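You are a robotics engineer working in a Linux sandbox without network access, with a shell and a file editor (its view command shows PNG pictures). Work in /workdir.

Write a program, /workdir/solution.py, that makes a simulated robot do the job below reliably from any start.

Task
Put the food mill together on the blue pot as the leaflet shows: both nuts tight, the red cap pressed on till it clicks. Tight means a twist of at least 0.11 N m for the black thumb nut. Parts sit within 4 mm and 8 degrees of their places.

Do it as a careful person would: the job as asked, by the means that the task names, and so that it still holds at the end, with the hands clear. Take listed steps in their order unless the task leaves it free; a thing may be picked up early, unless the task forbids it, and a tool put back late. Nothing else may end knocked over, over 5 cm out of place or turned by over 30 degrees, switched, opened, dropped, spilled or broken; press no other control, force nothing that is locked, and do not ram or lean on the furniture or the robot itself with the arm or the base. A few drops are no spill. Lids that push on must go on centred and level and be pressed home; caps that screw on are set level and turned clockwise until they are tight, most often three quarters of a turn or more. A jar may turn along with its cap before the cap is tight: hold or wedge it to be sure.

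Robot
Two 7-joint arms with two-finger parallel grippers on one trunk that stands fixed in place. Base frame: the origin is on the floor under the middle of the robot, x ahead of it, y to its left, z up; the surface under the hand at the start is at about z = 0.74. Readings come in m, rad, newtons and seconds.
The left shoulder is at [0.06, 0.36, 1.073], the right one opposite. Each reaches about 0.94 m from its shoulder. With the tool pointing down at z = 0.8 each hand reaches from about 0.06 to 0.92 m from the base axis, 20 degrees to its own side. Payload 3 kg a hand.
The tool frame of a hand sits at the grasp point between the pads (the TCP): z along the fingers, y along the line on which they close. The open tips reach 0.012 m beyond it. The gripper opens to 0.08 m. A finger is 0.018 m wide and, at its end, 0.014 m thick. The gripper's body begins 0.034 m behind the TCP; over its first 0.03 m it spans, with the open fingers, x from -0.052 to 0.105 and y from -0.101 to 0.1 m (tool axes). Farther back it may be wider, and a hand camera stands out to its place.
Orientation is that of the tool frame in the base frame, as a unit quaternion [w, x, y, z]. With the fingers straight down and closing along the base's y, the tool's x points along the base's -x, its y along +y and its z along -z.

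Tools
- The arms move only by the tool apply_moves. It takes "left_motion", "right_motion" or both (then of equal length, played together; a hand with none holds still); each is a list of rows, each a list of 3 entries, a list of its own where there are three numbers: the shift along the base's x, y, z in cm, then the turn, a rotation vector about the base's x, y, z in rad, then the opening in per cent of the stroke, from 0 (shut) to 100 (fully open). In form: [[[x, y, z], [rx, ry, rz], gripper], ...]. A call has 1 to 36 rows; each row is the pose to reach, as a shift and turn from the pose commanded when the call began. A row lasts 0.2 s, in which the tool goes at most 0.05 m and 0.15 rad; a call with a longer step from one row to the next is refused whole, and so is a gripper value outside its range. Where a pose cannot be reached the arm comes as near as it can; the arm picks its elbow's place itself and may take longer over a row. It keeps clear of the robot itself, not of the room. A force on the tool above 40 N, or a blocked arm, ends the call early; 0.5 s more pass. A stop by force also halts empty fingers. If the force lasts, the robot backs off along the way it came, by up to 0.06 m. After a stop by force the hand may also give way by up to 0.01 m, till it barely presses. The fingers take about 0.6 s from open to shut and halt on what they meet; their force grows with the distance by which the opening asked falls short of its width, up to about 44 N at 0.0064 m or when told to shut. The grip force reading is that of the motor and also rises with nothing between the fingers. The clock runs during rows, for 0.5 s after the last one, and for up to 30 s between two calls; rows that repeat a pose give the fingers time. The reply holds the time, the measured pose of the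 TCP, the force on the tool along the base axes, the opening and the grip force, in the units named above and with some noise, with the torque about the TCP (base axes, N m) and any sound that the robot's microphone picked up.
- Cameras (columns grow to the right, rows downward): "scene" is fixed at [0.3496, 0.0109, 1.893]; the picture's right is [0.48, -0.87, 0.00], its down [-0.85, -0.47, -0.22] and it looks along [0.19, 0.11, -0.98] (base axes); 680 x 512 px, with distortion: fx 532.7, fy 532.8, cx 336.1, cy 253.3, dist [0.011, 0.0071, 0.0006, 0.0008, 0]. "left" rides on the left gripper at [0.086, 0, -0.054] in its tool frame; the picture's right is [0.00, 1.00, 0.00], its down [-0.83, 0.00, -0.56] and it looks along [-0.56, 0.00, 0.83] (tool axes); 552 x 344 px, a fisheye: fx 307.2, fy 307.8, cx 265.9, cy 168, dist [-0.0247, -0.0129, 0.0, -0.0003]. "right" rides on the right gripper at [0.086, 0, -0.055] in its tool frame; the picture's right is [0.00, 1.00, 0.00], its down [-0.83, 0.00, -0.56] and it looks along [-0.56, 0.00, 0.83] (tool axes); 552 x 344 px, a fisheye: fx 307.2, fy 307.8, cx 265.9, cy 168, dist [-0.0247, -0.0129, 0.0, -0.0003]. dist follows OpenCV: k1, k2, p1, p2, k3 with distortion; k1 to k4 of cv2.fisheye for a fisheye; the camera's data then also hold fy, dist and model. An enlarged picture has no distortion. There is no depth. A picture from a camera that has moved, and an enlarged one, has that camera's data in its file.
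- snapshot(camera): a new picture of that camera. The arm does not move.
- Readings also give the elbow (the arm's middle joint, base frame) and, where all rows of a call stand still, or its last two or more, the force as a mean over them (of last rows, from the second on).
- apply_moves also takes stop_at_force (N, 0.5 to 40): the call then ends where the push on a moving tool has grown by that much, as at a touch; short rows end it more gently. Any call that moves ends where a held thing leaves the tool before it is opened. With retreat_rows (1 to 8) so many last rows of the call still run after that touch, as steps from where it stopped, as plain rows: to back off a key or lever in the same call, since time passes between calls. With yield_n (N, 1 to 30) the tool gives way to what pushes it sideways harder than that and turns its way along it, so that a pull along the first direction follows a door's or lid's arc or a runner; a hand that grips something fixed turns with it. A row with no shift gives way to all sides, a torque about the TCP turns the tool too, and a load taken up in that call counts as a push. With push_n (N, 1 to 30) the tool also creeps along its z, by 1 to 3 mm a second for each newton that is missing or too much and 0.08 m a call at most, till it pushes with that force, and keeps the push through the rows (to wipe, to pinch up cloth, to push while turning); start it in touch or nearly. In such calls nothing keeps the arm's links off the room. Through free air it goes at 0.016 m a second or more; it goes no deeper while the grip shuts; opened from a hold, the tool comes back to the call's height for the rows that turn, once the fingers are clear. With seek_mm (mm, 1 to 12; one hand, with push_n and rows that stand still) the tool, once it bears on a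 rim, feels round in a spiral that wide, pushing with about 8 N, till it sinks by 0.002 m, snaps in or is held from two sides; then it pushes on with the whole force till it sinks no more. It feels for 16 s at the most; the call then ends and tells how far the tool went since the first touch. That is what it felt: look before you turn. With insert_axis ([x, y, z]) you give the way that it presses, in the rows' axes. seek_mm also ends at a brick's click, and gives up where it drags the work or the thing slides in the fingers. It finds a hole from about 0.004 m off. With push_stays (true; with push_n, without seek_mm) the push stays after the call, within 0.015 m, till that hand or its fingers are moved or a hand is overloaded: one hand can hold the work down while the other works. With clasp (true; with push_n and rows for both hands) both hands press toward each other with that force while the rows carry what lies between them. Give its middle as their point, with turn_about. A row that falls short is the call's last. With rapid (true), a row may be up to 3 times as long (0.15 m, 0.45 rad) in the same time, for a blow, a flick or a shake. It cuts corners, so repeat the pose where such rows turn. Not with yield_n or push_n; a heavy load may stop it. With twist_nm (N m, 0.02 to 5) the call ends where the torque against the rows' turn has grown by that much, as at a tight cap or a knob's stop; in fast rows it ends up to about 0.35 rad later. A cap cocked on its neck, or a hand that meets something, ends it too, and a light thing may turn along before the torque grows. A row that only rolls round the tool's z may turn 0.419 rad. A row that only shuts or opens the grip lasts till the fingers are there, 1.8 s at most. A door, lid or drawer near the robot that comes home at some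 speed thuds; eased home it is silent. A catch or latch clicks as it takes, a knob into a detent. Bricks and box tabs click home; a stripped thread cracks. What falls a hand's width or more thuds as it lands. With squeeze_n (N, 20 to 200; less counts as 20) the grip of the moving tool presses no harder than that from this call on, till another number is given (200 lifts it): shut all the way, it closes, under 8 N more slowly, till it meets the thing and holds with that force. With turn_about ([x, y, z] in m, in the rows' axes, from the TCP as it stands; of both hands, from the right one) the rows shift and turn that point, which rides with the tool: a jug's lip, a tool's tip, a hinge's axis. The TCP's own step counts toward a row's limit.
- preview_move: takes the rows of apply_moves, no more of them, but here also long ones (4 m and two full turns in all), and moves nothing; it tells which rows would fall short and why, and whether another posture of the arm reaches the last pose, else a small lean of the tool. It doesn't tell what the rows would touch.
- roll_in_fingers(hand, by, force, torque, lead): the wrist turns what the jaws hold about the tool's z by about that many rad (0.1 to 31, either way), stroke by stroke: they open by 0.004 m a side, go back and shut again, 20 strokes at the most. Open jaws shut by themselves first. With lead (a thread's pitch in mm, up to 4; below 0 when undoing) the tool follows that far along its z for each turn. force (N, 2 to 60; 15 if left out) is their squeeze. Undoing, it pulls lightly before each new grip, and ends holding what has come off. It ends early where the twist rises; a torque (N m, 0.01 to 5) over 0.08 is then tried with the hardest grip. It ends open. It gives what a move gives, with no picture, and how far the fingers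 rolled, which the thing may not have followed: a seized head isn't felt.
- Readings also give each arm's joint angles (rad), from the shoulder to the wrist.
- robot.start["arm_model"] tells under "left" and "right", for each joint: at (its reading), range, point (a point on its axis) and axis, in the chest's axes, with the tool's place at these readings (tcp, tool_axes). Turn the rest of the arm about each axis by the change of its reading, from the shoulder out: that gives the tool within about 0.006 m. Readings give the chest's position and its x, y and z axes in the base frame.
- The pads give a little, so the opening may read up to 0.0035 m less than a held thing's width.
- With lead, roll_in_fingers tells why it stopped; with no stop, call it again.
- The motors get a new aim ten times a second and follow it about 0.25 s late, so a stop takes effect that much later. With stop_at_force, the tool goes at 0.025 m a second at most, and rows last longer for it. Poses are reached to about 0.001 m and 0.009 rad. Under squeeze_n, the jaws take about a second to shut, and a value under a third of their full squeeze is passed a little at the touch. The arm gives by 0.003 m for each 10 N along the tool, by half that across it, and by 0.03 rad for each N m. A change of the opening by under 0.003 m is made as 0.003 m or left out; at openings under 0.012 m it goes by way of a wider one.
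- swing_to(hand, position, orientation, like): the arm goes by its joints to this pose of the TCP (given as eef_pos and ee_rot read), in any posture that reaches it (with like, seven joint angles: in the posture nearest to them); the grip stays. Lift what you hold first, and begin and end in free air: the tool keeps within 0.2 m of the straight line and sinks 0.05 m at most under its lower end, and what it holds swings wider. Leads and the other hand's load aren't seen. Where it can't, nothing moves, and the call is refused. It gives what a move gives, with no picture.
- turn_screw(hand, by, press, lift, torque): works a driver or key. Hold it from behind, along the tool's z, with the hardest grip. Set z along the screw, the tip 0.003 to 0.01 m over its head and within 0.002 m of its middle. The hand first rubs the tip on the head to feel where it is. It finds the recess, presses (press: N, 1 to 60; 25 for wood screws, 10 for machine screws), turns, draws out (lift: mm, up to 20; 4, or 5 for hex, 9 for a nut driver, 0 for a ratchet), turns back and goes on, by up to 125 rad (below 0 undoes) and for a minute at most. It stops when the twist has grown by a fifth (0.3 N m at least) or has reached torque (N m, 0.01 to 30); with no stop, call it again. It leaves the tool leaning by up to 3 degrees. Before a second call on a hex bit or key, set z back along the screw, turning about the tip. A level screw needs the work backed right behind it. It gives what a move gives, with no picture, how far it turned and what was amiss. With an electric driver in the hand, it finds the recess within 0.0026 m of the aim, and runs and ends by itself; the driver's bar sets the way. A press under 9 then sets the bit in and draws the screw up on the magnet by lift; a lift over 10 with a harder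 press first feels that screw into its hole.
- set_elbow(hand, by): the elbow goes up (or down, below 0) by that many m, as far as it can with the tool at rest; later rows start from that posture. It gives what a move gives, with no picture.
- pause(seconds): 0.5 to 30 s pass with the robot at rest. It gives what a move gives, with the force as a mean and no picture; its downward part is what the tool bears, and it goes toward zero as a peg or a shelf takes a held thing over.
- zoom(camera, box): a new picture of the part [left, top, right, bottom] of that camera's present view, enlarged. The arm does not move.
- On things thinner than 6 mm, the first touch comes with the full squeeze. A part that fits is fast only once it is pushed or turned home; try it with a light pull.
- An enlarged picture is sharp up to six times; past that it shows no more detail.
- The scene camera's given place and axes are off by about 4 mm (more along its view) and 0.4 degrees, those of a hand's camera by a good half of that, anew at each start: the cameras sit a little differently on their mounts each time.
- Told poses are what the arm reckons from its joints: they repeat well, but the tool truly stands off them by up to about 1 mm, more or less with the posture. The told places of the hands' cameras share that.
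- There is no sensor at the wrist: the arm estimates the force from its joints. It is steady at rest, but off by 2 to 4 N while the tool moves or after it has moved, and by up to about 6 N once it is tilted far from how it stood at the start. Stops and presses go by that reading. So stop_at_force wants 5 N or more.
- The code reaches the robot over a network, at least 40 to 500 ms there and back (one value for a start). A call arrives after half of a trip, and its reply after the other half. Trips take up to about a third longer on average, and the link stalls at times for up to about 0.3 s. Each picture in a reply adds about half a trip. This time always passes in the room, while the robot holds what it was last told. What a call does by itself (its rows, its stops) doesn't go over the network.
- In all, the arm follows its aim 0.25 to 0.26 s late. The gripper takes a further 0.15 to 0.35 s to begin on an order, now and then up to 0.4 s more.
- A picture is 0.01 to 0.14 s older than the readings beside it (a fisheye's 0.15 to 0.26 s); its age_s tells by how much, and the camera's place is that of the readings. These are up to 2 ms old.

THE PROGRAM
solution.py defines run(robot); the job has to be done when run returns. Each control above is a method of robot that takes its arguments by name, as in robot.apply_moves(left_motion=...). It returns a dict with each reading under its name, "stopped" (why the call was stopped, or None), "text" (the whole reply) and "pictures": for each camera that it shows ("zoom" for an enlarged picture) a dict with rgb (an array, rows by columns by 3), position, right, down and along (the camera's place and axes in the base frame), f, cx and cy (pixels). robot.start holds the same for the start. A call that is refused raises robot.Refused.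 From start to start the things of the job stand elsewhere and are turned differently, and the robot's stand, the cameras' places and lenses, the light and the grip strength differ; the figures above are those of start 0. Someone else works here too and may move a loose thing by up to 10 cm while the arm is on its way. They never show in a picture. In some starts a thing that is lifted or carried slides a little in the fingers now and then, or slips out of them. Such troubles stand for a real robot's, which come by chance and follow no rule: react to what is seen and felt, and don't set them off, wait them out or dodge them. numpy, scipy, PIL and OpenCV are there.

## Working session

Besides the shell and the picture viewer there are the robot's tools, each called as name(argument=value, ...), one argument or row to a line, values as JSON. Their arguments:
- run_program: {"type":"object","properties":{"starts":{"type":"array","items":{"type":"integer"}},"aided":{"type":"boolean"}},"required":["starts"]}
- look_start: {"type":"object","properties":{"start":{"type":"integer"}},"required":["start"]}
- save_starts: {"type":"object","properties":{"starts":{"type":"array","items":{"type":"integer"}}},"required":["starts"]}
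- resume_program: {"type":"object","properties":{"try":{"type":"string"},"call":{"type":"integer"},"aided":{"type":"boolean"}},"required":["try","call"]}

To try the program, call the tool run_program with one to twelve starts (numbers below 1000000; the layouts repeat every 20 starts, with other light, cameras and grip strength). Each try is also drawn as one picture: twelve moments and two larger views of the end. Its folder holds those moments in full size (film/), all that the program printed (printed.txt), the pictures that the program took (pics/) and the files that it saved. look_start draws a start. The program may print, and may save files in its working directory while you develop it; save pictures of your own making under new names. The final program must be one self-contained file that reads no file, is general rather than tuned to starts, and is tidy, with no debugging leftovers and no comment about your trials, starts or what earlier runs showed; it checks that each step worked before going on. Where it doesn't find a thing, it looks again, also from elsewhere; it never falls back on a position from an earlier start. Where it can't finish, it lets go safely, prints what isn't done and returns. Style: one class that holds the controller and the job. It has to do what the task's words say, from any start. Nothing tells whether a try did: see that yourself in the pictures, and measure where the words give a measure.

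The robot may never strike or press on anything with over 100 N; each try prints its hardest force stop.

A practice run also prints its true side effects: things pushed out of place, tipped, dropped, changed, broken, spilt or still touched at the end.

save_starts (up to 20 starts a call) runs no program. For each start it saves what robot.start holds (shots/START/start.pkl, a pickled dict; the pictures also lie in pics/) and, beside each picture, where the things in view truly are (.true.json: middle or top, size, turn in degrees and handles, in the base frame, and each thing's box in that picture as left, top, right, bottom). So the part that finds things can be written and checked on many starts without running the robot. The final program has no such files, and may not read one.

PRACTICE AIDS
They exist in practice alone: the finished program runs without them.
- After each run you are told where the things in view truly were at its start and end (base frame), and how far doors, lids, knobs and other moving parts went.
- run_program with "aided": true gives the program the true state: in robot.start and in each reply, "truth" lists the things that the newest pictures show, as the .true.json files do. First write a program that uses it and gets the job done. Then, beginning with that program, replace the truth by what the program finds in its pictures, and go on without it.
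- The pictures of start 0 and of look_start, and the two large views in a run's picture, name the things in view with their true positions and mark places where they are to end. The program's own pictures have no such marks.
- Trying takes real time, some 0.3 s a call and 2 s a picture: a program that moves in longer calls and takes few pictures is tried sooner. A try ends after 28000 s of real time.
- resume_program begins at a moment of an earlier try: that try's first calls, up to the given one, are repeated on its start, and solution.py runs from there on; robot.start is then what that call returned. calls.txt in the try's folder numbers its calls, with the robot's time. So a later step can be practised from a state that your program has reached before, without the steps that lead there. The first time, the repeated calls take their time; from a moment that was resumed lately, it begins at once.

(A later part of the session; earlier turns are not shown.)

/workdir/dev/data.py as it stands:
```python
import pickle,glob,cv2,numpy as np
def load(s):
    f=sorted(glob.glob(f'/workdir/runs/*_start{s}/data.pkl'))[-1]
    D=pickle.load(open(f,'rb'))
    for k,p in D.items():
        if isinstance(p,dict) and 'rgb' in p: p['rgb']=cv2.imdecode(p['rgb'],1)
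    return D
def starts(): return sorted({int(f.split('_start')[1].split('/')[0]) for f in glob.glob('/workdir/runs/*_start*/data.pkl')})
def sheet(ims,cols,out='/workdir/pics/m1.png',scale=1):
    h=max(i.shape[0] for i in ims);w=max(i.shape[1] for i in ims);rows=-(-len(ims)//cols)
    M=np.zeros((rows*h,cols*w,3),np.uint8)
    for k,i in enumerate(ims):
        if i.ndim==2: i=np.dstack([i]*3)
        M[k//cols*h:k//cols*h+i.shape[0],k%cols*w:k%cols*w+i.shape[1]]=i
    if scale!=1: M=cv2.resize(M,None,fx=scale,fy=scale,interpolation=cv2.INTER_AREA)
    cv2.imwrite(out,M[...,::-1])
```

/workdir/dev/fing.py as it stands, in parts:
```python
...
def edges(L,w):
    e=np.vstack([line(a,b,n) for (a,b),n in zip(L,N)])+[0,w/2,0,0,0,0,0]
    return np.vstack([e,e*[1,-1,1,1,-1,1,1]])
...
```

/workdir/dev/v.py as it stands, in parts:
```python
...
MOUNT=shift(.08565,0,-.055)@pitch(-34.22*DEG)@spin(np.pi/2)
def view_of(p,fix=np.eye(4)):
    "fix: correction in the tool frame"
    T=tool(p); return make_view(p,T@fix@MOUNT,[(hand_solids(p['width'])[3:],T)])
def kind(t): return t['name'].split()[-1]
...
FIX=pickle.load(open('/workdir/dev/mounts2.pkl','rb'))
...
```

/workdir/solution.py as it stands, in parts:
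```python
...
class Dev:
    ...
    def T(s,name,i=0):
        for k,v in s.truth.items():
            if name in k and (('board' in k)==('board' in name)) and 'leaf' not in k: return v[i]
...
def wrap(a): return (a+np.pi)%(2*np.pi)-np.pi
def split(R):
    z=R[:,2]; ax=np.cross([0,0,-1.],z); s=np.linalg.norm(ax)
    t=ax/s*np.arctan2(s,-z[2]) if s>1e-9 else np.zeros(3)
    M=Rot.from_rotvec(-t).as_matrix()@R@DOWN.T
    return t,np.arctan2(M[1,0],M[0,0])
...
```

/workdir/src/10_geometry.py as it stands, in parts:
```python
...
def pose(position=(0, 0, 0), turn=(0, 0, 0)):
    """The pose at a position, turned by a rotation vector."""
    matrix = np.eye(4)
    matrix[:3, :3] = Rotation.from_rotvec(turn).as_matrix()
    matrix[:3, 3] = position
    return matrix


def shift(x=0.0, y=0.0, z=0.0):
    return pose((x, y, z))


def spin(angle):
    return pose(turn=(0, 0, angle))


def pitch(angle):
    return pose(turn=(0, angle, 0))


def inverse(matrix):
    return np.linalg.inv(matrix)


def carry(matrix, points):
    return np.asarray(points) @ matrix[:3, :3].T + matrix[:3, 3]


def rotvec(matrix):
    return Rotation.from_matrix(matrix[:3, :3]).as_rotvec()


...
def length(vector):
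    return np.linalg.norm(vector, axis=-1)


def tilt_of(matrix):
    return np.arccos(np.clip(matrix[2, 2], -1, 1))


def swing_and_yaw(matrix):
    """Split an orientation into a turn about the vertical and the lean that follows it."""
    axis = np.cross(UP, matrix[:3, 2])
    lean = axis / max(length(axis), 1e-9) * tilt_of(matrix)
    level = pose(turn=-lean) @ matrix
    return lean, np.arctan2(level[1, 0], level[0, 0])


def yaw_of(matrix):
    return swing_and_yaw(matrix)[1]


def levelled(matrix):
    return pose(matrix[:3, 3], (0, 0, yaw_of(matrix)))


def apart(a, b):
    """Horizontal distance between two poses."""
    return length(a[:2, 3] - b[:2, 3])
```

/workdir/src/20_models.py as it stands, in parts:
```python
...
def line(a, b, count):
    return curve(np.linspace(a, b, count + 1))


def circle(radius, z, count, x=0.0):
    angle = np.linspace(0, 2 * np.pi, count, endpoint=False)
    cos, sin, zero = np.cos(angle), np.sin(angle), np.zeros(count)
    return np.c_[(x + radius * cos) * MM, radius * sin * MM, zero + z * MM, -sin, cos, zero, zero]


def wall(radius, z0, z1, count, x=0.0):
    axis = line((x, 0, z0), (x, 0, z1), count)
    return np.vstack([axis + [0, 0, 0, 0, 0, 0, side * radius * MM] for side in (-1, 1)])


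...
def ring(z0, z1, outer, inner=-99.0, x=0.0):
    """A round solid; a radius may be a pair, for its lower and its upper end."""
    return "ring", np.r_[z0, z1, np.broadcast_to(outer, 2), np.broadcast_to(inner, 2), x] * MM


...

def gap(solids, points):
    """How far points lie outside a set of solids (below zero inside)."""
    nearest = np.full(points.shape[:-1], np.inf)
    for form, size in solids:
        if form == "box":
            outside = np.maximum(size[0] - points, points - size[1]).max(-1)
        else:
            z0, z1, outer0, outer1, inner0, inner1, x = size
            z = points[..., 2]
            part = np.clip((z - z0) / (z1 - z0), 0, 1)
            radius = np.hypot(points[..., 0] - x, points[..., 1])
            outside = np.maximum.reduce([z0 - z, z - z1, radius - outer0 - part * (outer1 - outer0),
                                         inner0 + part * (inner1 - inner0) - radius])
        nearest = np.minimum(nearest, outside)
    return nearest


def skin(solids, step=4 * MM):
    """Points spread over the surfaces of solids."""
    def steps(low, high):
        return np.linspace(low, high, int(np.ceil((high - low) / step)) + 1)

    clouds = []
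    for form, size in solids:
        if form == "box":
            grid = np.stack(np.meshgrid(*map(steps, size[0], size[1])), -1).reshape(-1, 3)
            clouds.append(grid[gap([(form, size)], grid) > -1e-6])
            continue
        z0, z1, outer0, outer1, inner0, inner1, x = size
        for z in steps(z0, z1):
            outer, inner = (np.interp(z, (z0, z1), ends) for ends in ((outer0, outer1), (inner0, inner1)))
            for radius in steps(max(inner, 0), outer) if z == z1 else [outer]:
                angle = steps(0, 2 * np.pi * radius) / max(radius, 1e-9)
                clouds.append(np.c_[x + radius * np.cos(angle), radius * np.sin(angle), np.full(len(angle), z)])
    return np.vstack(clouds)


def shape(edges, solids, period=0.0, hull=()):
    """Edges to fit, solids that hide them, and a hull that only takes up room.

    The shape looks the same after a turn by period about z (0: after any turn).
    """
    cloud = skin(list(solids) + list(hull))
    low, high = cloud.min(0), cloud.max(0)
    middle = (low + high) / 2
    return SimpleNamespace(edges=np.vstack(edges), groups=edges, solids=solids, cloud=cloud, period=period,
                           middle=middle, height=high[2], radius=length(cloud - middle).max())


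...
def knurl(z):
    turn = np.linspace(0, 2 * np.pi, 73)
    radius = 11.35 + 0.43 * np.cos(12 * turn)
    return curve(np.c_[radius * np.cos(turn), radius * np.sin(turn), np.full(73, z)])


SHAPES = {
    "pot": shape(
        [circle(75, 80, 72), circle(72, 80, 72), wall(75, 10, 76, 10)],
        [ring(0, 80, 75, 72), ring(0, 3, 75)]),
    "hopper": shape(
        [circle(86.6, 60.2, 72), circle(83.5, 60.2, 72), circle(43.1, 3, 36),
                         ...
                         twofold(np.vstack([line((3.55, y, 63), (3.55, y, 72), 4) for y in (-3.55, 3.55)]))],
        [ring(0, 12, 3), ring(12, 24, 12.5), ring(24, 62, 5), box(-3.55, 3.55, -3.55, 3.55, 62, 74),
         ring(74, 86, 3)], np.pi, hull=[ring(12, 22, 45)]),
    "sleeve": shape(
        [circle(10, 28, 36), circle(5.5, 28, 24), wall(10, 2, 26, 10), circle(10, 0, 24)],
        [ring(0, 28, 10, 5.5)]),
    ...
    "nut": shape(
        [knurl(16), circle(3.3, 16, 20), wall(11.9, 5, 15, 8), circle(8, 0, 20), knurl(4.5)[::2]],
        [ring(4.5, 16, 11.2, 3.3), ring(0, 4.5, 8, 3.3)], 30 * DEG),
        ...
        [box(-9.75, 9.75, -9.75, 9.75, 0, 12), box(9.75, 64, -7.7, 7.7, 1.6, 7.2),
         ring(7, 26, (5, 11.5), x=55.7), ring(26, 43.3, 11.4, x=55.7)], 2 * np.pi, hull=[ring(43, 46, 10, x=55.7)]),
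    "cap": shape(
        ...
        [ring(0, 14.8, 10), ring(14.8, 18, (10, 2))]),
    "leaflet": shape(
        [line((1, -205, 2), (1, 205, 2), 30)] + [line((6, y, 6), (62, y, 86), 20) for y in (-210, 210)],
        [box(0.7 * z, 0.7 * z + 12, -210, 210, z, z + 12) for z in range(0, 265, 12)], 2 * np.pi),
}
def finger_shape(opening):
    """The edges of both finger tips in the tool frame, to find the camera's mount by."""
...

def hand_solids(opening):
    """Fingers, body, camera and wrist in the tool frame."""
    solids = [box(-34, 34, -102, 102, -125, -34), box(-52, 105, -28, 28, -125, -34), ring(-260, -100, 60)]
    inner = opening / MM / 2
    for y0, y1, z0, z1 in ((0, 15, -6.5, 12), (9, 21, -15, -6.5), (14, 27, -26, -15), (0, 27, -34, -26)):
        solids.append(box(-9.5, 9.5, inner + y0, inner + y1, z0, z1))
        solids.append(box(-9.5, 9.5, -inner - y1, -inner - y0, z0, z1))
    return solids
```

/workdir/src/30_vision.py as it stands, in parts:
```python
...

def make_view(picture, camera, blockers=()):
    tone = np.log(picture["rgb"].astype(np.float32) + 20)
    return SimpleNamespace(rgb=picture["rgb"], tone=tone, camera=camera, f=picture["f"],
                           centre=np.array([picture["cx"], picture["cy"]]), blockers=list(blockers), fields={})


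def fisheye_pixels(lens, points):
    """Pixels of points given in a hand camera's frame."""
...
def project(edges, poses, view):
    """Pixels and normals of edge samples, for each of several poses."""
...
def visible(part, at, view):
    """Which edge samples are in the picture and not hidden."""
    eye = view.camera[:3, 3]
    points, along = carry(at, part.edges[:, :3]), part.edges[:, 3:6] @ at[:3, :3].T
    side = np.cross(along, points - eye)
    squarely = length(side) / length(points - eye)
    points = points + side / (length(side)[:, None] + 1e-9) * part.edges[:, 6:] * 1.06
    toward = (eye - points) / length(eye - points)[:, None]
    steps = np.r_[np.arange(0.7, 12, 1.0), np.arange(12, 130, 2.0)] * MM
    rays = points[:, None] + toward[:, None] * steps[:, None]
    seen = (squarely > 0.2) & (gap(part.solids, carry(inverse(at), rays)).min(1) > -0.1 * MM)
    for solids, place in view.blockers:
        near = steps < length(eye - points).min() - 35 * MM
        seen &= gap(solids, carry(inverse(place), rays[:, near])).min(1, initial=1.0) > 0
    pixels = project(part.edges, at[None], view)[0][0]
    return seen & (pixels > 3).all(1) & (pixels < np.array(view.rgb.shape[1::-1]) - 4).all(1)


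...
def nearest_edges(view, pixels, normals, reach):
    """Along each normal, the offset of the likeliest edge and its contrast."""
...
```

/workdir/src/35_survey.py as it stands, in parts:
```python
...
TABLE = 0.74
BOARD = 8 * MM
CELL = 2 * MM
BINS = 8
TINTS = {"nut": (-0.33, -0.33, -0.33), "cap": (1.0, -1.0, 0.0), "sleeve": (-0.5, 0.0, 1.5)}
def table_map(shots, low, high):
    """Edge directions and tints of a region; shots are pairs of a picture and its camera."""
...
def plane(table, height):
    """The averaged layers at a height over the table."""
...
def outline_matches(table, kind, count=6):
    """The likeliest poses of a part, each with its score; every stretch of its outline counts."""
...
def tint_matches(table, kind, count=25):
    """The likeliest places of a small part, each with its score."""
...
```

```bash
cd /workdir && python3 - <<'E'
s=open('src/20_models.py').read()
s=s.replace('''def gap(solids, points):''','''def blades(radius, high, low):
    """Two blades, each winding down from one height to the other over a third of a turn."""
    return "blades", np.array([radius, high, low]) * MM


def gap(solids, points):''')
s=s.replace('''            outside = np.maximum(size[0] - points, points - size[1]).max(-1)
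        else:''','''            outside = np.maximum(size[0] - points, points - size[1]).max(-1)
        elif form == "blades":
            radius = np.hypot(points[..., 0], points[..., 1])
            turn = wrap(np.arctan2(points[..., 1], points[..., 0]) - 60 * DEG, np.pi) / (60 * DEG)
            above = points[..., 2] - np.interp(turn, (-1, 1), size[1:])
            outside = np.maximum.reduce([radius - size[0], (np.abs(turn) - 1) * radius, np.abs(above + MM) - MM])
        else:''')
s=s.replace('''            continue
        z0, z1, outer0''','''            continue
        if form == "blades":
            radius, turn = (grid.ravel() for grid in np.meshgrid(steps(0, size[0]), np.linspace(0, 120 * DEG, 25)))
            blade = np.c_[radius * np.cos(turn), radius * np.sin(turn), np.interp(turn, (0, 120 * DEG), size[1:])]
            clouds += [blade, blade * [-1, -1, 1]]
            continue
        z0, z1, outer0''')
s=s.replace('def skin(solids, step=4 * MM):','def skin(solids, step):')
s=s.replace('''def shape(edges, solids, period=0.0, hull=()):
    """Edges to fit, solids that hide them, and a hull that only takes up room.
''','''def shape(edges, solids, period=0.0, step=4 * MM):
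    """Edges to fit, and solids that hide them and take up room.
''').replace("cloud = skin(list(solids) + list(hull))","cloud = skin(solids, step)")
s=s.replace('''ring(74, 86, 3)], np.pi, hull=[ring(12, 22, 45)]),''','''ring(74, 86, 3), blades(45, 21.8, 2)], np.pi),''')
s=s.replace("ring(0, 12, 3), ring(12, 24, 12.5)","ring(0, 13, 3), ring(13, 24, 12.5)")
s=s.replace('''ring(26, 43.3, 11.4, x=55.7)], 2 * np.pi, hull=[ring(43, 46, 10, x=55.7)]),''','''ring(26, 43.3, 11.4, x=55.7), ring(43.3, 46, (11, 7), x=55.7)], 2 * np.pi),''')
s=s.replace("for z in range(0, 265, 12)], 2 * np.pi),","for z in range(0, 265, 12)], 2 * np.pi, 12 * MM),")
s=s.replace('''    "leaflet": shape(''','''    "bush": shape(
        [circle(9, 16, 28), circle(3.5, 16, 20)],
        [ring(0, 16, 9, 3.5)]),
    "leaflet": shape(''')
s=s.replace("circle(8, 0, 20), knurl(4.5)[::2]],","knurl(4.5)[::2],\n         circle(8, 0, 28), wall(8, 0.5, 4, 2), circle(3.3, 0, 20)],")
s=s.replace("wall(10, 2, 26, 10), circle(10, 0, 24)],","wall(10, 2, 26, 10), circle(10, 0, 24), circle(5.5, 0, 16)],")
a=s.index('def hand_solids')
s=s[:a]+'''def finger_solids(opening):
    inner, solids = opening / MM / 2, []
    for y0, y1, z0, z1 in ((0, 15, -6.5, 12), (8, 21, -15, -6.5), (12, 27, -26, -15), (10, 27, -34, -26)):
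        solids += [box(-9.5, 9.5, inner + y0, inner + y1, z0, z1), box(-9.5, 9.5, -inner - y1, -inner - y0, z0, z1)]
    return solids


HAND_BODY = [box(-40, 40, -108, 108, -125, -34), box(-58, 111, -34, 34, -125, -34), ring(-260, -100, 60)]
HAND_CORNERS = np.array([(x, side * y, -34) for x, y in ((-52, 28), (105, 28), (-34, 102), (34, 102))
                         for side in (-1, 1)]) * MM
'''
open('src/20_models.py','w').write(s)
s=open('src/30_vision.py').read()
s=s.replace('''    steps = np.r_[np.arange(0.7, 12, 1.0), np.arange(12, 130, 2.0)] * MM''','''    steps = np.r_[np.arange(0.7, 12, 1.0), np.arange(12, 60, 2.0), np.arange(60, 200, 3.0)] * MM''')
s=s.replace('''    for solids, place in view.blockers:
        near = steps < length(eye - points).min() - 35 * MM
        seen &= gap(solids, carry(inverse(place), rays[:, near])).min(1, initial=1.0) > 0
''','''    rays = rays[:, steps < length(eye - points).max()].astype(np.float32)
    for solids, place in view.blockers:
        seen[seen] = gap(solids, carry(inverse(place), rays[seen])).min(1, initial=1.0) > -0.1 * MM
''')
s=s.replace('''def make_view(''','''def told_camera(picture):
    axes = np.array([picture["right"], picture["down"], picture["along"]]).T
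    return pose(picture["position"], Rotation.from_matrix(axes).as_rotvec())


def make_view(''')
s+='''

def looks_like(kind, at, view):
    """Tell the small round parts apart by their colour."""
    if kind not in ("nut", "cap", "sleeve"):
        return True
    part = SHAPES[kind]
    points = carry(inverse(view.camera), carry(at, part.middle))
    middle, size = points[:2] / points[2] * view.f + view.centre, 10 * MM / points[2] * view.f
    rows, columns = np.indices(view.rgb.shape[:2])[:, ::4, ::4]
    radius, colours = np.hypot(columns - middle[0], rows - middle[1]) / size, view.rgb[::4, ::4]
    if not (radius < 0.8).any():
        return False
    own, around = (np.median(colours[zone], 0) + 1.0 for zone in (radius < 0.8, radius > 1.7))
    red, dark = own[0] > 1.9 * own[1], own[1] < 0.62 * around[1]
    return {"cap": red, "nut": dark and not red, "sleeve": not red and own[2] > 0.62 * around[2]}[kind]
'''
open('src/30_vision.py','w').write(s)
s=open('dev/v.py').read()
s=s.replace("hand_solids(p['width'])[3:]","finger_solids(p['width'])")
open('dev/v.py','w').write(s)
E
cat > src/40_arms.py <<'E'


# -------------------------------------------------------------------- arms

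SIDES = {"left": 1, "right": -1}
SHOULDERS = {hand: np.array([0.06, 0.36 * side, 1.073]) for hand, side in SIDES.items()}
PARKS = {hand: shift(0.36, 0.63 * side, 1.06) @ TOOL_DOWN for hand, side in SIDES.items()}
WIDE_OPEN = 0.08
ROLL_RANGE = 140 * DEG


def azimuth(hand, point):
    return np.arctan2(*(point[:2] - SHOULDERS[hand][:2])[::-1])


def easy_yaw(hand, point):
    """The tool's yaw in the middle of the wrist's range."""
    return azimuth(hand, point) - SIDES[hand] * 45 * DEG


def tool_angles(hand, tool):
    """The tool's lean, and its yaw counted the way that the wrist can turn."""
    lean, yaw = swing_and_yaw(tool @ TOOL_DOWN)
    middle = easy_yaw(hand, tool[:3, 3])
    return lean, middle + wrap(yaw - middle)


def wrist_of(hand, tool):
    flange = tool[:3, 3] - 0.207 * tool[:3, 2]
    inward = SHOULDERS[hand] - flange
    inward -= tool[:3, 2] * (inward @ tool[:3, 2])
    return flange + 0.088 * inward / length(inward)


def strain(hand, tool):
    """How awkward a pose is for an arm; infinite where the arm can't take it."""
    lean, yaw = tool_angles(hand, tool)
    roll = abs(yaw - easy_yaw(hand, tool[:3, 3])) / ROLL_RANGE
    stretch = length(wrist_of(hand, tool) - SHOULDERS[hand])
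    if not 0.2 < stretch < 0.705 or roll > 1 or length(lean) > 50 * DEG or tool[1, 3] * SIDES[hand] < -0.3:
        return np.inf
    return roll ** 2 / 2 + (length(lean) / (35 * DEG)) ** 2 + max(0, stretch - 0.67) / 0.04


def leg(hand, start, end, step=45 * MM):
    """The poses of a straight move, one for each row."""
    (lean0, yaw0), (lean1, yaw1) = tool_angles(hand, start), tool_angles(hand, end)
    way, turn = (end - start)[:3, 3], np.hypot(yaw1 - yaw0, length(lean1 - lean0))
    count = int(np.ceil(max(length(way) / step, turn / 0.13, 1)))
    return [pose(start[:3, 3] + part * way, lean0 + part * (lean1 - lean0))
            @ spin(yaw0 + part * (yaw1 - yaw0)) @ TOOL_DOWN for part in np.arange(1, count + 1) / count]


def at_height(tool, height):
    return shift(z=height - tool[2, 3]) @ tool
E
cat > src/50_job.py <<'E'


# --------------------------------------------------------------------- job

def step(base, seat, entry, grip, width, drop=0.0):
    """One step of the leaflet, in millimetres.

    The part's foot goes to seat on its base and first meets it entry higher up.
    It is gripped at the height grip, where it is so wide, and is let go drop
    over its seat.
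    """
    return SimpleNamespace(base=base, seat=shift(*np.array(seat) * MM), entry=entry * MM, grip=grip * MM,
                           width=width * MM, drop=drop * MM)


STEPS = {
    "hopper": step("pot", (0, 0, 60), 20, 51.6, 4.0),
    "disc": step("hopper", (0, 0, 3), 12, 22.5, 17.3, drop=2.5),
    "paddle": step("disc", (0, 0, 5), 13, 57, 9.2),
    "sleeve": step("paddle", (0, 0, 24), 62, 27, 19.2, drop=3.5),
    "bar": step("hopper", (0, 0, 60), 25, 13.7, 21.7),
    "nut 1": step("hopper", (98.1, 0, 68), 13, 15, 23.2, drop=7),
    "nut 2": step("hopper", (-98.1, 0, 68), 13, 15, 23.2, drop=7),
    "crank": step("paddle", (0, 0, 62), 24, 15, 19.2),
    "cap": step("paddle", (0, 0, 74), 12, 15, 19.2),
}
LOOK_GAP = 15 * MM
PICK_GAP = 45 * MM
FINGER_PLAY = 16 * MM
NUT_TORQUE = 0.22
CAP_FORCE = 30


def kind_of(name):
    return name.split()[0]


def shape_of(name):
    return SHAPES[kind_of(name)]


def spread_of(name, sideways, upward, tilt, turn):
    """How far a fit may stray, in millimetres and degrees."""
    turn = min(turn * DEG, shape_of(name).period / 2)
    return [sideways * MM, sideways * MM, upward * MM, tilt * DEG, tilt * DEG, turn]


class FoodMill:
    """Drives the robot through the job. A step that goes wrong raises RuntimeError and is begun again."""

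    def __init__(self, robot):
        self.robot, self.reply = robot, robot.start
        self.lenses = {hand: robot.start["pictures"][hand] for hand in SIDES}
        self.mounts = {hand: inverse(self.tool(hand)) @ told_camera(self.lenses[hand]) for hand in SIDES}
        self.openings = {hand: WIDE_OPEN for hand in SIDES}
        self.at = {}
        self.seated = []
        self.false_leads = []
        self.free_spots = []
        self.load = None

    # ------------------------------------------------------------- moving

    def tool(self, hand):
        w, x, y, z = self.reply[hand + "_ee_rot"]
        return pose(self.reply[hand + "_eef_pos"], Rotation.from_quat([x, y, z, w]).as_rotvec())

    def width(self, hand):
        return self.reply[hand + "_gripper_width"]

    def send(self, hand, steps, **options):
        """Play rows of shifts and turns; returns why they were stopped, if they were."""
        percent = float(np.clip(100 * self.openings[hand] / WIDE_OPEN, 0, 100))
        rows = [[(100 * np.asarray(way, float)).tolist(), np.asarray(turn, float).tolist(), percent]
                for way, turn in steps]
        self.reply = self.robot.apply_moves(**{hand + "_motion": rows}, **options)
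        return self.reply["stopped"]

    def follow(self, hand, poses, batch=22, **options):
        base = self.tool(hand)
        for first in range(0, len(poses), batch):
            part = poses[first:first + batch]
            stopped = self.send(hand, [((at - base)[:3, 3], rotvec(at @ inverse(base))) for at in part], **options)
            if stopped:
                return stopped
            base = part[-1]
        return None

    def go(self, hand, *stations, step=45 * MM, settle=2):
        """Move through stations in free air."""
        poses = [self.tool(hand)]
        for station in stations:
            poses += leg(hand, poses[-1], station, step)
        stopped = self.follow(hand, poses[1:] + poses[-1:] * settle)
        if stopped or length((self.tool(hand) - stations[-1])[:3, 3]) > 8 * MM:
            raise RuntimeError(stopped or f"the {hand} arm fell short")

    def home_in(self, hand, goal):
        """Take a pose as exactly as the arm can."""
        for _ in range(4):
            self.go(hand, goal, step=15 * MM)
            if length((self.tool(hand) - goal)[:2, 3]) < 0.25 * MM:
                break

    def feel(self, hand, goal, force=6, step=MM):
        """Move slowly toward a pose; true if the tool met something on the way."""
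        way = length((goal - self.tool(hand))[:3, 3])
        poses = leg(hand, self.tool(hand), goal, max(step, way / 33))
        return bool(self.follow(hand, poses + poses[-1:], batch=36, stop_at_force=force))

    def set_opening(self, hand, opening):
        self.openings[hand] = opening
        self.send(hand, [(np.zeros(3), np.zeros(3))])

    def clearance(self, hand, tool, opening, without=None, load=None):
        """The least gap between the hand in a pose, with its load, and all that is known."""
        clouds = [carry(at, shape_of(name).cloud) for name, at in self.at.items()
                  if name != without and apart(at, tool) < 0.3 + 2 * shape_of(name).radius]
        cloud = np.vstack(clouds + [np.zeros((1, 3))])
        least = length(cloud - wrist_of(hand, tool)).min() - 70 * MM
        cloud = cloud[length(cloud - tool[:3, 3]) < 0.24]
        least = gap(HAND_BODY + finger_solids(opening), carry(inverse(tool), cloud)).min(initial=least)
        if load:
            least = gap(shape_of(load.name).solids, carry(inverse(tool @ load.pose), cloud)).min(initial=least)
        return least

    def travel(self, hand, goal, settle=2):
        """Go to a pose over the top of everything, with the other hand out of the way."""
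        other = "right" if hand == "left" else "left"
        if goal is not PARKS[hand] and apart(self.tool(other), PARKS[other]) > 0.02:
            self.travel(other, PARKS[other], settle=0)
        start = self.tool(hand)
        lowest = TABLE + (0.13 if apart(start, goal) > 0.05 else 0.05)
        for height in np.arange(max(min(start[2, 3], goal[2, 3]), lowest), 1.2, 0.02):
            rise, sink = at_height(start, max(height, start[2, 3])), at_height(goal, max(height, goal[2, 3]))
            if all(self.clearance(hand, tool, self.openings[hand] or self.width(hand), load=self.load) > 12 * MM
                   for tool in [rise] + leg(hand, rise, sink, 25 * MM)[:-1]):
                break
        stations = [station for station, end in ((rise, start), (sink, goal)) if station[2, 3] > end[2, 3] + MM]
        self.go(hand, *stations, goal, settle=settle)

    # ------------------------------------------------------------- seeing

    def view(self, hand, point, radius, without=None):
        """An enlarged picture of the surroundings of a point."""
        tool, lens = self.tool(hand), self.lenses[hand]
        camera = tool @ self.mounts[hand]
        local = carry(inverse(camera), point)
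        half = max(np.arctan2(radius, length(local)) * lens["f"], 46)
        middle, size = fisheye_pixels(lens, local), np.array(lens["rgb"].shape[1::-1])
        low = np.clip(middle - half, 0, size - 92)
        box = np.r_[low, np.clip(middle + half, low + 92, size)]
        picture = self.robot.zoom(camera=hand, box=[int(side) for side in box])["pictures"]["zoom"]
        things = dict(self.at, **({self.load.name: tool @ self.load.pose} if self.load else {}))
        blockers = [(shape_of(name).solids, at) for name, at in things.items()
                    if name not in (without, "leaflet") and length(at[:2, 3] - point[:2]) < 0.2]
        return make_view(picture, camera, [(finger_solids(self.width(hand)), tool)] + blockers)

    def calibrate(self, hand):
        """Find how the camera truly sits, from the finger tips in its picture."""
        tool, opening = self.tool(hand), self.width(hand)
        views = [self.view(hand, carry(tool, (0, side * (opening / 2 + 7 * MM), 0)), 22 * MM) for side in (-1, 1)]
        for view in views:
            view.blockers = []
        seen, quality = fit(finger_shape(opening), tool, views, [7 * MM] * 3 + [0.15 * DEG] * 3,
                            views[0].camera, tries=8000)
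        if quality > 0.7:
            self.mounts[hand] = inverse(seen) @ views[0].camera
        return quality > 0.7

    def measure(self, name, hand, start, spread, focus=None, tries=1500):
        """Fit a thing near a pose, from where the hand is; returns the pose and the fit's quality."""
        part = shape_of(name)
        views = [self.view(hand, carry(start, part.middle), max(0.85 * part.radius + 2 * spread[0], 35 * MM), name)]
        if focus is not None:
            views.append(self.view(hand, focus, 35 * MM, name))
        at, quality = fit(part, start, views, spread, start @ shift(*part.middle), tries)
        return at, quality * looks_like(kind_of(name), at, views[0])

    def identify(self, name, hand):
        """Fit a loose part whose place is only roughly known; a small one may lie any way up."""
        part, start = shape_of(name), self.at[name]
        if kind_of(name) not in TINTS or start[2, 3] > TABLE + 40 * MM:
            spread = spread_of(name, 8, 8, 18, 15)
            return self.measure(name, hand, start, spread, tries=15000)
        middle = np.r_[carry(start, part.middle)[:2], TABLE + BOARD / 2]
        view = self.view(hand, middle + part.middle, 40 * MM, name)
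        stances = [shift(z=part.middle[2]) @ pitch(turn) for turn in (0, np.pi)]
        stances += [shift(z=11 * MM) @ spin(turn) @ pitch(np.pi / 2) for turn in np.arange(8) * 45 * DEG]
        best = start, 0.0
        for number, stance in enumerate(stances):
            if number == 2 and best[1] > 0.8:
                break
            centre = shift(*middle) @ stance
            at, quality = fit(part, centre @ shift(*-part.middle), [view],
                              spread_of(name, 9, 9, 8 if number < 2 else 26, 15), centre, 6000)
            if quality > best[1] + 0.04 and looks_like(kind_of(name), at, view):
                best = at, quality
        return best

    def viewpoints(self, name):
        """Hands and poses from which to look at a thing, the nearest first."""
        part = shape_of(name)
        middle = carry(self.at[name], part.middle)
        found = []
        for hand in SIDES:
            bearing = azimuth(hand, middle)
            for turn in (0, -1.1, 1.1):
                for back in (0, 0.05, 0.1):
                    tool = (shift(*middle) @ spin(bearing) @ shift(-back, 0, 0.09 + part.radius)
                            @ spin(turn) @ TOOL_DOWN)
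                    if np.isfinite(strain(hand, tool)) and self.clearance(hand, tool, WIDE_OPEN) > 12 * MM:
                        cost = length(middle - SHOULDERS[hand]) + apart(tool, self.tool(hand)) / 2 + abs(turn) / 10
                        found.append((cost + 3 * back, hand, tool))
                        break
        return [(hand, tool) for _, hand, tool in sorted(found, key=lambda entry: entry[0])]

    def inspect(self, name):
        """Look closely at a thing where it is thought to be; true if it is there."""
        for hand, tool in self.viewpoints(name)[:2]:
            self.openings[hand] = WIDE_OPEN
            self.travel(hand, tool)
            at, quality = self.identify(name, hand)
            if quality > 0.6:
                self.at[name] = levelled(at) if tilt_of(at) < 2.5 * DEG else at
                return True
        return False

    def locate(self, name):
        """Make sure of a thing's pose, searching the table if it isn't where it was."""
        for attempt in range(4):
            if name in self.at and self.inspect(name):
                return
            if name in self.at:
                self.false_leads.append((kind_of(name), self.at.pop(name)))
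            self.survey(0.03 * (attempt % 3 - 1))
        raise RuntimeError(f"the {name} is nowhere to be seen")

    def survey(self, offset=0.0):
        """Fly both cameras over the table and note where the loose things are."""
        shots = []
        for hand, lanes in (("right", (-0.32, -0.10)), ("left", (0.12, 0.34, 0.56))):
            stations = [(0.40, 22), (0.55, 22), (0.65, 3)]
            self.openings[hand] = WIDE_OPEN
            calibrated = False
            for y in lanes:
                for x, lean in stations:
                    tool = pitch(lean * DEG) @ TOOL_DOWN
                    tool[:3, 3] = (x + offset / 2, y + offset, 1.12) - (tool @ self.mounts[hand])[:3, 3]
                    self.travel(hand, tool, settle=1)
                    calibrated = calibrated or self.calibrate(hand)
                    shots.append((hand, self.robot.snapshot(camera=hand)["pictures"][hand], self.tool(hand)))
                stations.reverse()
        table = table_map([(picture, tool @ self.mounts[hand]) for hand, picture, tool in shots],
                          (0.2, -0.62), (1.02, 0.8))
        self.at = {name: self.at[name] for name in self.seated if name in self.at}
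        for name in ("leaflet", "hopper", "pot", "bar", "crank", "disc", "cap", "nut 1", "nut 2",
                     "paddle", "sleeve", "bush"):
            if name not in self.at:
                self.note_best_match(table, name)
        self.free_spots = free_spots(table, [at[:2, 3] for name, at in self.at.items() if name != "leaflet"],
                                     self.free_spots)

    def note_best_match(self, table, name):
        kind, part = kind_of(name), shape_of(name)
        matches = [] if kind in ("nut", "cap") else outline_matches(table, kind)
        matches = [match for match in matches if match[0] > {"leaflet": 0.25, "sleeve": 0.3, "bush": 0.3}.get(kind, 0)]
        for _, at in matches + (tint_matches(table, kind) if kind in TINTS else []):
            middle = carry(at, part.middle)[:2]
            taken = any(length(carry(there, shape_of(other).cloud)[:, :2] - middle).min() < 11 * MM
                        for other, there in self.at.items() if (other, kind) != ("paddle", "bush"))
            if not taken and not any(kind == lead and apart(at, there) < 10 * MM for lead, there in self.false_leads):
                self.at[name] = at
                return

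    # ----------------------------------------------------------- planning

    def grasps(self, name):
        """Ways to take a part, as (cost, hand, tool pose in the part's frame, pitch), the best first."""
        at, part, spec = self.at[name], shape_of(name), STEPS[name]
        lean = at[:3, :3].T @ swing_and_yaw(at)[0]
        level = np.arctan2(lean[1], lean[0]) - np.pi / 2
        upright = tilt_of(at) < 35 * DEG
        if name == "hopper":
            ways = [(spin(turn) @ shift(0, 80 * MM, spec.grip) @ pose(turn=(-33 * DEG, 0, 0)) @ spin(flip) @ TOOL_DOWN, 0)
                    for turn in np.arange(24) * 15 * DEG for flip in (0, np.pi)]
        else:
            turns = level + np.arange(24) * 15 * DEG if upright else (level, level + np.pi)
            pitches = np.array([0, -12, 12, -22, 22]) if upright else np.arange(-160, 161, 3)
            depth = min(spec.grip, part.height - 6 * MM) if upright else part.middle[2] + MM
            ways = [(shift(z=depth) @ spin(turn) @ TOOL_DOWN @ pitch(angle)
                     @ shift(z=depth - spec.grip if upright else -4 * MM), angle)
                    for turn in ((0, np.pi) if name in ("bar", "crank") else turns) for angle in pitches * DEG]
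        floor = max(TABLE, carry(at, part.cloud)[:, 2].min() - MM)
        tips = np.array([(x, y, 12 * MM) for x in (-9 * MM, 9 * MM) for y in (-0.03, 0.03)])
        found = []
        for grasp, angle in ways:
            sunk = np.clip(floor + MM - carry(at @ grasp, tips)[:, 2].min(), 0, 3 * MM)
            grasp = grasp @ shift(z=-sunk)
            tool = at @ grasp
            if carry(tool, HAND_CORNERS)[:, 2].min() < TABLE + BOARD + 1.5 * MM:
                continue
            for hand in SIDES:
                cost = max(strain(hand, tool), strain(hand, tool @ shift(z=-PICK_GAP)))
                if np.isfinite(cost):
                    around = self.clearance(hand, tool, spec.width + FINGER_PLAY, without=name)
                    own = gap(HAND_BODY + finger_solids(spec.width + FINGER_PLAY), carry(inverse(grasp), part.cloud))
                    if min(around, own.min()) > MM:
                        cost += max(0, 1 - around / (20 * MM)) * 2 + upright * abs(angle) / (15 * DEG)
                        found.append((cost + self.blind_side(name, grasp), hand, grasp, angle))
        return sorted(found, key=lambda entry: entry[0])

    @staticmethod
    def blind_side(name, grasp):
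        """What it costs to hold a part so that it hides its own seat from the camera."""
        facing = np.arctan2(grasp[1, 0], grasp[0, 0])
        if name == "paddle":
            return min(abs(wrap(facing - 150 * DEG, np.pi)) / (25 * DEG), 1.0)
        return 100.0 if name == "crank" and abs(facing) < np.pi / 2 else 0.0

    def seat(self, name, yaw=0.0):
        """Where a part belongs, turned as near to a yaw as the leaflet allows."""
        seat = self.at[STEPS[name].base] @ STEPS[name].seat
        if name == "hopper":
            wanted = azimuth("left", seat[:3, 3]) + np.pi / 2
            yaw += np.sign(wrap(wanted - yaw, np.pi)) * max(abs(wrap(wanted - yaw, np.pi)) - 15 * DEG, 0)
        elif name in ("paddle", "bar", "crank"):
            wanted = yaw_of(self.at["paddle"]) + np.pi / 2 if name == "crank" else yaw_of(self.at["hopper"])
            yaw += wrap(wanted - yaw, np.pi)
        return seat @ spin(yaw - yaw_of(seat))

    def plan_fitting(self, name):
        """The hand, grasp and final yaw with which a part can go straight to its seat, if any."""
        spec, best = STEPS[name], (np.inf, None)
        yaws = {round(wrap(yaw_of(self.seat(name, yaw))), 3) for yaw in np.arange(24) * 15 * DEG}
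        seats = [(yaw, self.seat(name, yaw)) for yaw in yaws]
        for cost, hand, grasp, angle in self.grasps(name):
            if cost > min(best[0], 50) or abs(angle) > 25 * DEG:
                continue
            options = [(max(strain(hand, seat @ shift(z=rise) @ grasp) for rise in (0, spec.entry + 0.08)), yaw, seat)
                       for yaw, seat in seats]
            for extra, yaw, seat in sorted(options, key=lambda entry: entry[0]):
                if cost + extra >= best[0]:
                    break
                tool = seat @ shift(z=spec.drop) @ grasp
                if self.clearance(hand, tool, spec.width + 10 * MM, without=name) > 0.7 * MM:
                    best = cost + extra, (hand, grasp, yaw)
        return best[1]

    def plan_transfer(self, name):
        """The hand, grasp and resting pose that make a part easier to take: nearer, upright, or turned."""
        part, best = shape_of(name), (np.inf, None)
        spots = [spot for spot, room in self.free_spots if room > length(part.cloud[:, :2]).max() + 10 * MM]
        spots = sorted(spots or [self.at[name][:2, 3]], key=lambda spot: length(spot - (0.45, 0.0)))[:25]
        for cost, hand, grasp, angle in self.grasps(name):
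            leftover = np.clip(0, -22 * DEG - angle, 38 * DEG - angle)
            cost = cost % 100 + abs(leftover) / (2 * DEG)
            if cost > best[0]:
                continue
            stance = pose(turn=grasp[:3, 1] * leftover)
            stance[2, 3] = TABLE - carry(stance, part.cloud)[:, 2].min()
            for spot in spots:
                for heading in np.arange(12) * 30 * DEG:
                    rest = shift(*spot) @ spin(heading) @ stance
                    again = levelled(rest) @ TOOL_DOWN if name == "crank" else shift(*spot, TABLE) @ TOOL_DOWN
                    total = cost + strain(hand, rest @ grasp) + strain("left", again) + length(spot - (0.45, 0.0))
                    if total < best[0] and self.clearance(hand, rest @ grasp, WIDE_OPEN, without=name) > 15 * MM \
                            and self.clearance("left", shift(z=15 * MM) @ again, WIDE_OPEN, without=name) > 5 * MM:
                        best = total, (hand, grasp, rest)
        if best[1] is None:
            raise RuntimeError(f"no hand can take the {name}")
        return best[1]

    # ------------------------------------------------------------ handling

    def pick(self, name, hand, grasp):
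        spec, before = STEPS[name], self.at[name]
        self.openings[hand] = spec.width + FINGER_PLAY + 20 * MM * (name != "hopper")
        self.travel(hand, before @ grasp @ shift(z=-PICK_GAP))
        at, quality = self.measure(name, hand, before, spread_of(name, 4, 3, 1.5, 3))
        if quality < 0.5:
            raise RuntimeError(f"the {name} is no longer where it was")
        if tilt_of(before) < 2.5 * DEG:
            at = levelled(at)
        tool = at @ grasp
        self.openings[hand] = spec.width + FINGER_PLAY
        self.go(hand, tool @ shift(z=-28 * MM), step=15 * MM, settle=1)
        self.feel(hand, tool, force=8, step=3 * MM)
        if length((self.tool(hand) - tool)[:3, 3]) > 4 * MM:
            self.go(hand, tool @ shift(z=-PICK_GAP))
            raise RuntimeError(f"the fingers met something beside the {name}")
        self.set_opening(hand, 0)
        if abs(self.width(hand) - spec.width) > 2.5 * MM:
            self.set_opening(hand, spec.width + FINGER_PLAY)
            self.go(hand, tool @ shift(z=-PICK_GAP))
            raise RuntimeError(f"the fingers missed the {name}")
        self.load = SimpleNamespace(name=name, hand=hand, pose=inverse(self.tool(hand)) @ at, origin=at)
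        del self.at[name]
        self.go(hand, shift(z=30 * MM) @ self.tool(hand), step=10 * MM, settle=0)

    def measure_load(self, wide=True):
        """Find how the part lies in the fingers."""
        load = self.load
        tool, part = self.tool(load.hand), shape_of(load.name)
        start = tool @ load.pose
        view = self.view(load.hand, carry(start, part.middle), max(0.9 * part.radius, 35 * MM), load.name)
        turn = min(part.period / 2, (15 if kind_of(load.name) == "nut" else 4) * DEG)
        frame = tool.copy()
        frame[:3, :3] = start[:3, :3] @ spin(np.arctan2(load.pose[1, 1] and -load.pose[1, 1], 1) * 0)[:3, :3]
        frame = tool @ pose(turn=rotvec(load.pose @ spin(-yaw_of(TOOL_DOWN @ load.pose)) @ TOOL_DOWN))
        spread = [6 * MM, 1.5 * MM, 6 * MM, 2 * DEG, 12 * DEG, turn] if wide else [MM, MM, MM, DEG, DEG, turn / 4]
        at, quality = fit(part, start, [view], spread, frame, 6000 if wide else 500)
        if quality < 0.5:
            raise RuntimeError(f"the {load.name} doesn't lie in the fingers as it should")
        load.pose = inverse(tool) @ at

    def release(self):
        load, self.load = self.load, None
        self.at[load.name] = self.tool(load.hand) @ load.pose
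        self.set_opening(load.hand, STEPS[load.name].width + 11 * MM)
        self.go(load.hand, self.tool(load.hand) @ shift(z=-PICK_GAP), step=15 * MM, settle=0)

    def set_down(self, rest):
        """Lower the load onto the table or a board, and let it go."""
        hand, tool = self.load.hand, rest @ inverse(self.load.pose)
        self.travel(hand, shift(z=BOARD + 12 * MM) @ tool, settle=0)
        self.feel(hand, shift(z=-2 * MM) @ tool)
        self.release()

    def place(self, yaw):
        """Line the load up over its seat by sight, and lower it by feel."""
        name, hand = self.load.name, self.load.hand
        spec = STEPS[name]

        def over(height):
            return self.seat(name, yaw) @ shift(z=height) @ inverse(self.load.pose)

        def look_at_base(spread):
            focus = carry(self.seat(name, yaw), (0, 0, spec.entry)) if spec.entry * (name not in ("hopper", "disc", "bar")) else None
            at, quality = self.measure(spec.base, hand, self.at[spec.base], spread_of(spec.base, *spread), focus)
            if quality > 0.55:
                self.at[spec.base] = at
            return quality > 0.55

        aside = self.seat(name, yaw) @ spin(0.5 * (name == "bar")) @ inverse(self.seat(name, yaw))
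        self.travel(hand, aside @ over(spec.entry + 0.075))
        self.measure_load()
        if not look_at_base((5, 2, 1, 5)):
            raise RuntimeError(f"the {spec.base} is no longer where it was")
        self.go(hand, over(spec.entry + LOOK_GAP), step=20 * MM)
        self.measure_load()
        look_at_base((1.5, 1, 0.5, 0.05 if name == "bar" else 1))
        self.home_in(hand, over(spec.entry + 3 * MM))
        height = spec.entry
        across = self.tool(hand)[:2, 0] / length(self.tool(hand)[:2, 0])
        for x, y in ((0, 0), (1, 0), (-1, 0), (0, 1), (0, -1), (2, 0), (-2, 0), (1, 1.5), (1, -1.5), (-1, 1.5), (-1, -1.5)):
            nudge = shift(*(x * across + y * across[::-1] * (-1, 1)) * 0.6 * MM)
            if x or y:
                self.home_in(hand, nudge @ over(height + 2.5 * MM))
            goal = over(spec.drop - (0 if spec.drop else 1.5 * MM))
            self.feel(hand, shift(z=goal[2, 3] - self.tool(hand)[2, 3]) @ self.tool(hand))
            height = (self.tool(hand) - over(0))[2, 3]
            if height < spec.drop + 2.5 * MM or name == "cap":
                self.release()
                return
        raise RuntimeError(f"the {name} won't go into its place")

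    def sits(self, name):
        """Whether a part, as last seen, is on its seat."""
        at = self.at[name]
        error = inverse(self.seat(name, yaw_of(at))) @ at
        rise = STEPS[name].entry if kind_of(name) in ("nut", "cap") else 2 * MM
        return (length(error[:2, 3]) < 3.5 * MM and -2.5 * MM < error[2, 3] < rise
                and length(rotvec(error)) < (10 if kind_of(name) in ("nut", "cap") else 5) * DEG)

    # ---------------------------------------------------------------- steps

    def recover(self):
        """Get the hands free after something went wrong."""
        load = self.load
        if load and abs(self.width(load.hand) - STEPS[load.name].width) < 3 * MM:
            self.set_down(load.origin)
        elif load:
            self.load = None
            self.set_opening(load.hand, WIDE_OPEN)

    def install(self, name):
        for _ in range(8):
            try:
                self.locate(name)
                if self.sits(name):
                    self.seated.append(name)
                    return True
                plan = self.plan_fitting(name)
                hand, grasp, goal = plan or self.plan_transfer(name)
                self.pick(name, hand, grasp)
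                (self.place if plan else self.set_down)(goal)
            except RuntimeError as trouble:
                print(f"{name}: {trouble}")
                self.recover()
        return False

    def assemble(self):
        self.survey()
        self.locate("pot")
        self.seated.append("pot")
        for name in STEPS:
            if not self.install(name):
                print("not done:", name)
                break
        for hand in SIDES:
            self.travel(hand, PARKS[hand], settle=0)


def run(robot):
    FoodMill(robot).assemble()
E
cat >> src/35_survey.py <<'E'


def free_spots(table, places, earlier):
    """Flat, empty spots amid the things, each with the radius of its room."""
    outline = np.array([*places, *(spot for spot, _ in earlier)])
    inside = np.zeros(table.size, np.uint8)
    cv2.fillConvexPoly(inside, cv2.convexHull(((outline - table.low) / CELL).astype(np.int32)), 1)
    busy = np.maximum(plane(table, 0)[:BINS].max(0), plane(table, BOARD)[:BINS].max(0)) > 60
    room = cv2.distanceTransform((~busy).astype(np.uint8), cv2.DIST_L2, 5) * CELL * inside
    rows, columns = np.nonzero(room[::10, ::10] > 25 * MM)
    return [(table.low + CELL * 10 * np.array([column, row]), room[10 * row, 10 * column])
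            for row, column in zip(rows, columns)]
E
python3 - <<'E'
s=open('/workdir/src/50_job.py').read()
s=s.replace('''        frame = tool.copy()
        frame[:3, :3] = start[:3, :3] @ spin(np.arctan2(load.pose[1, 1] and -load.pose[1, 1], 1) * 0)[:3, :3]
        frame = tool @ pose(turn=rotvec(load.pose @ spin(-yaw_of(TOOL_DOWN @ load.pose)) @ TOOL_DOWN))
''','''        closing = start[:3, :3].T @ tool[:3, 1]
        frame = pose(tool[:3, 3], rotvec(start @ spin(np.arctan2(closing[1], closing[0]) - np.pi / 2)))
        frame = tool if load.name == "hopper" else frame
''')
open('/workdir/src/50_job.py','w').write(s)
E
cat > dev/hooks.py <<'E'


# ======================= DEV HOOKS =======================
import pickle, time, os, traceback
np.set_printoptions(precision=1, suppress=True, linewidth=200)
LOG = open('log.txt', 'w')
_print = print
def log(*a): _print(*a, file=LOG, flush=True)
def print(*a): _print(*a); log('!!', *a)
class Spy:
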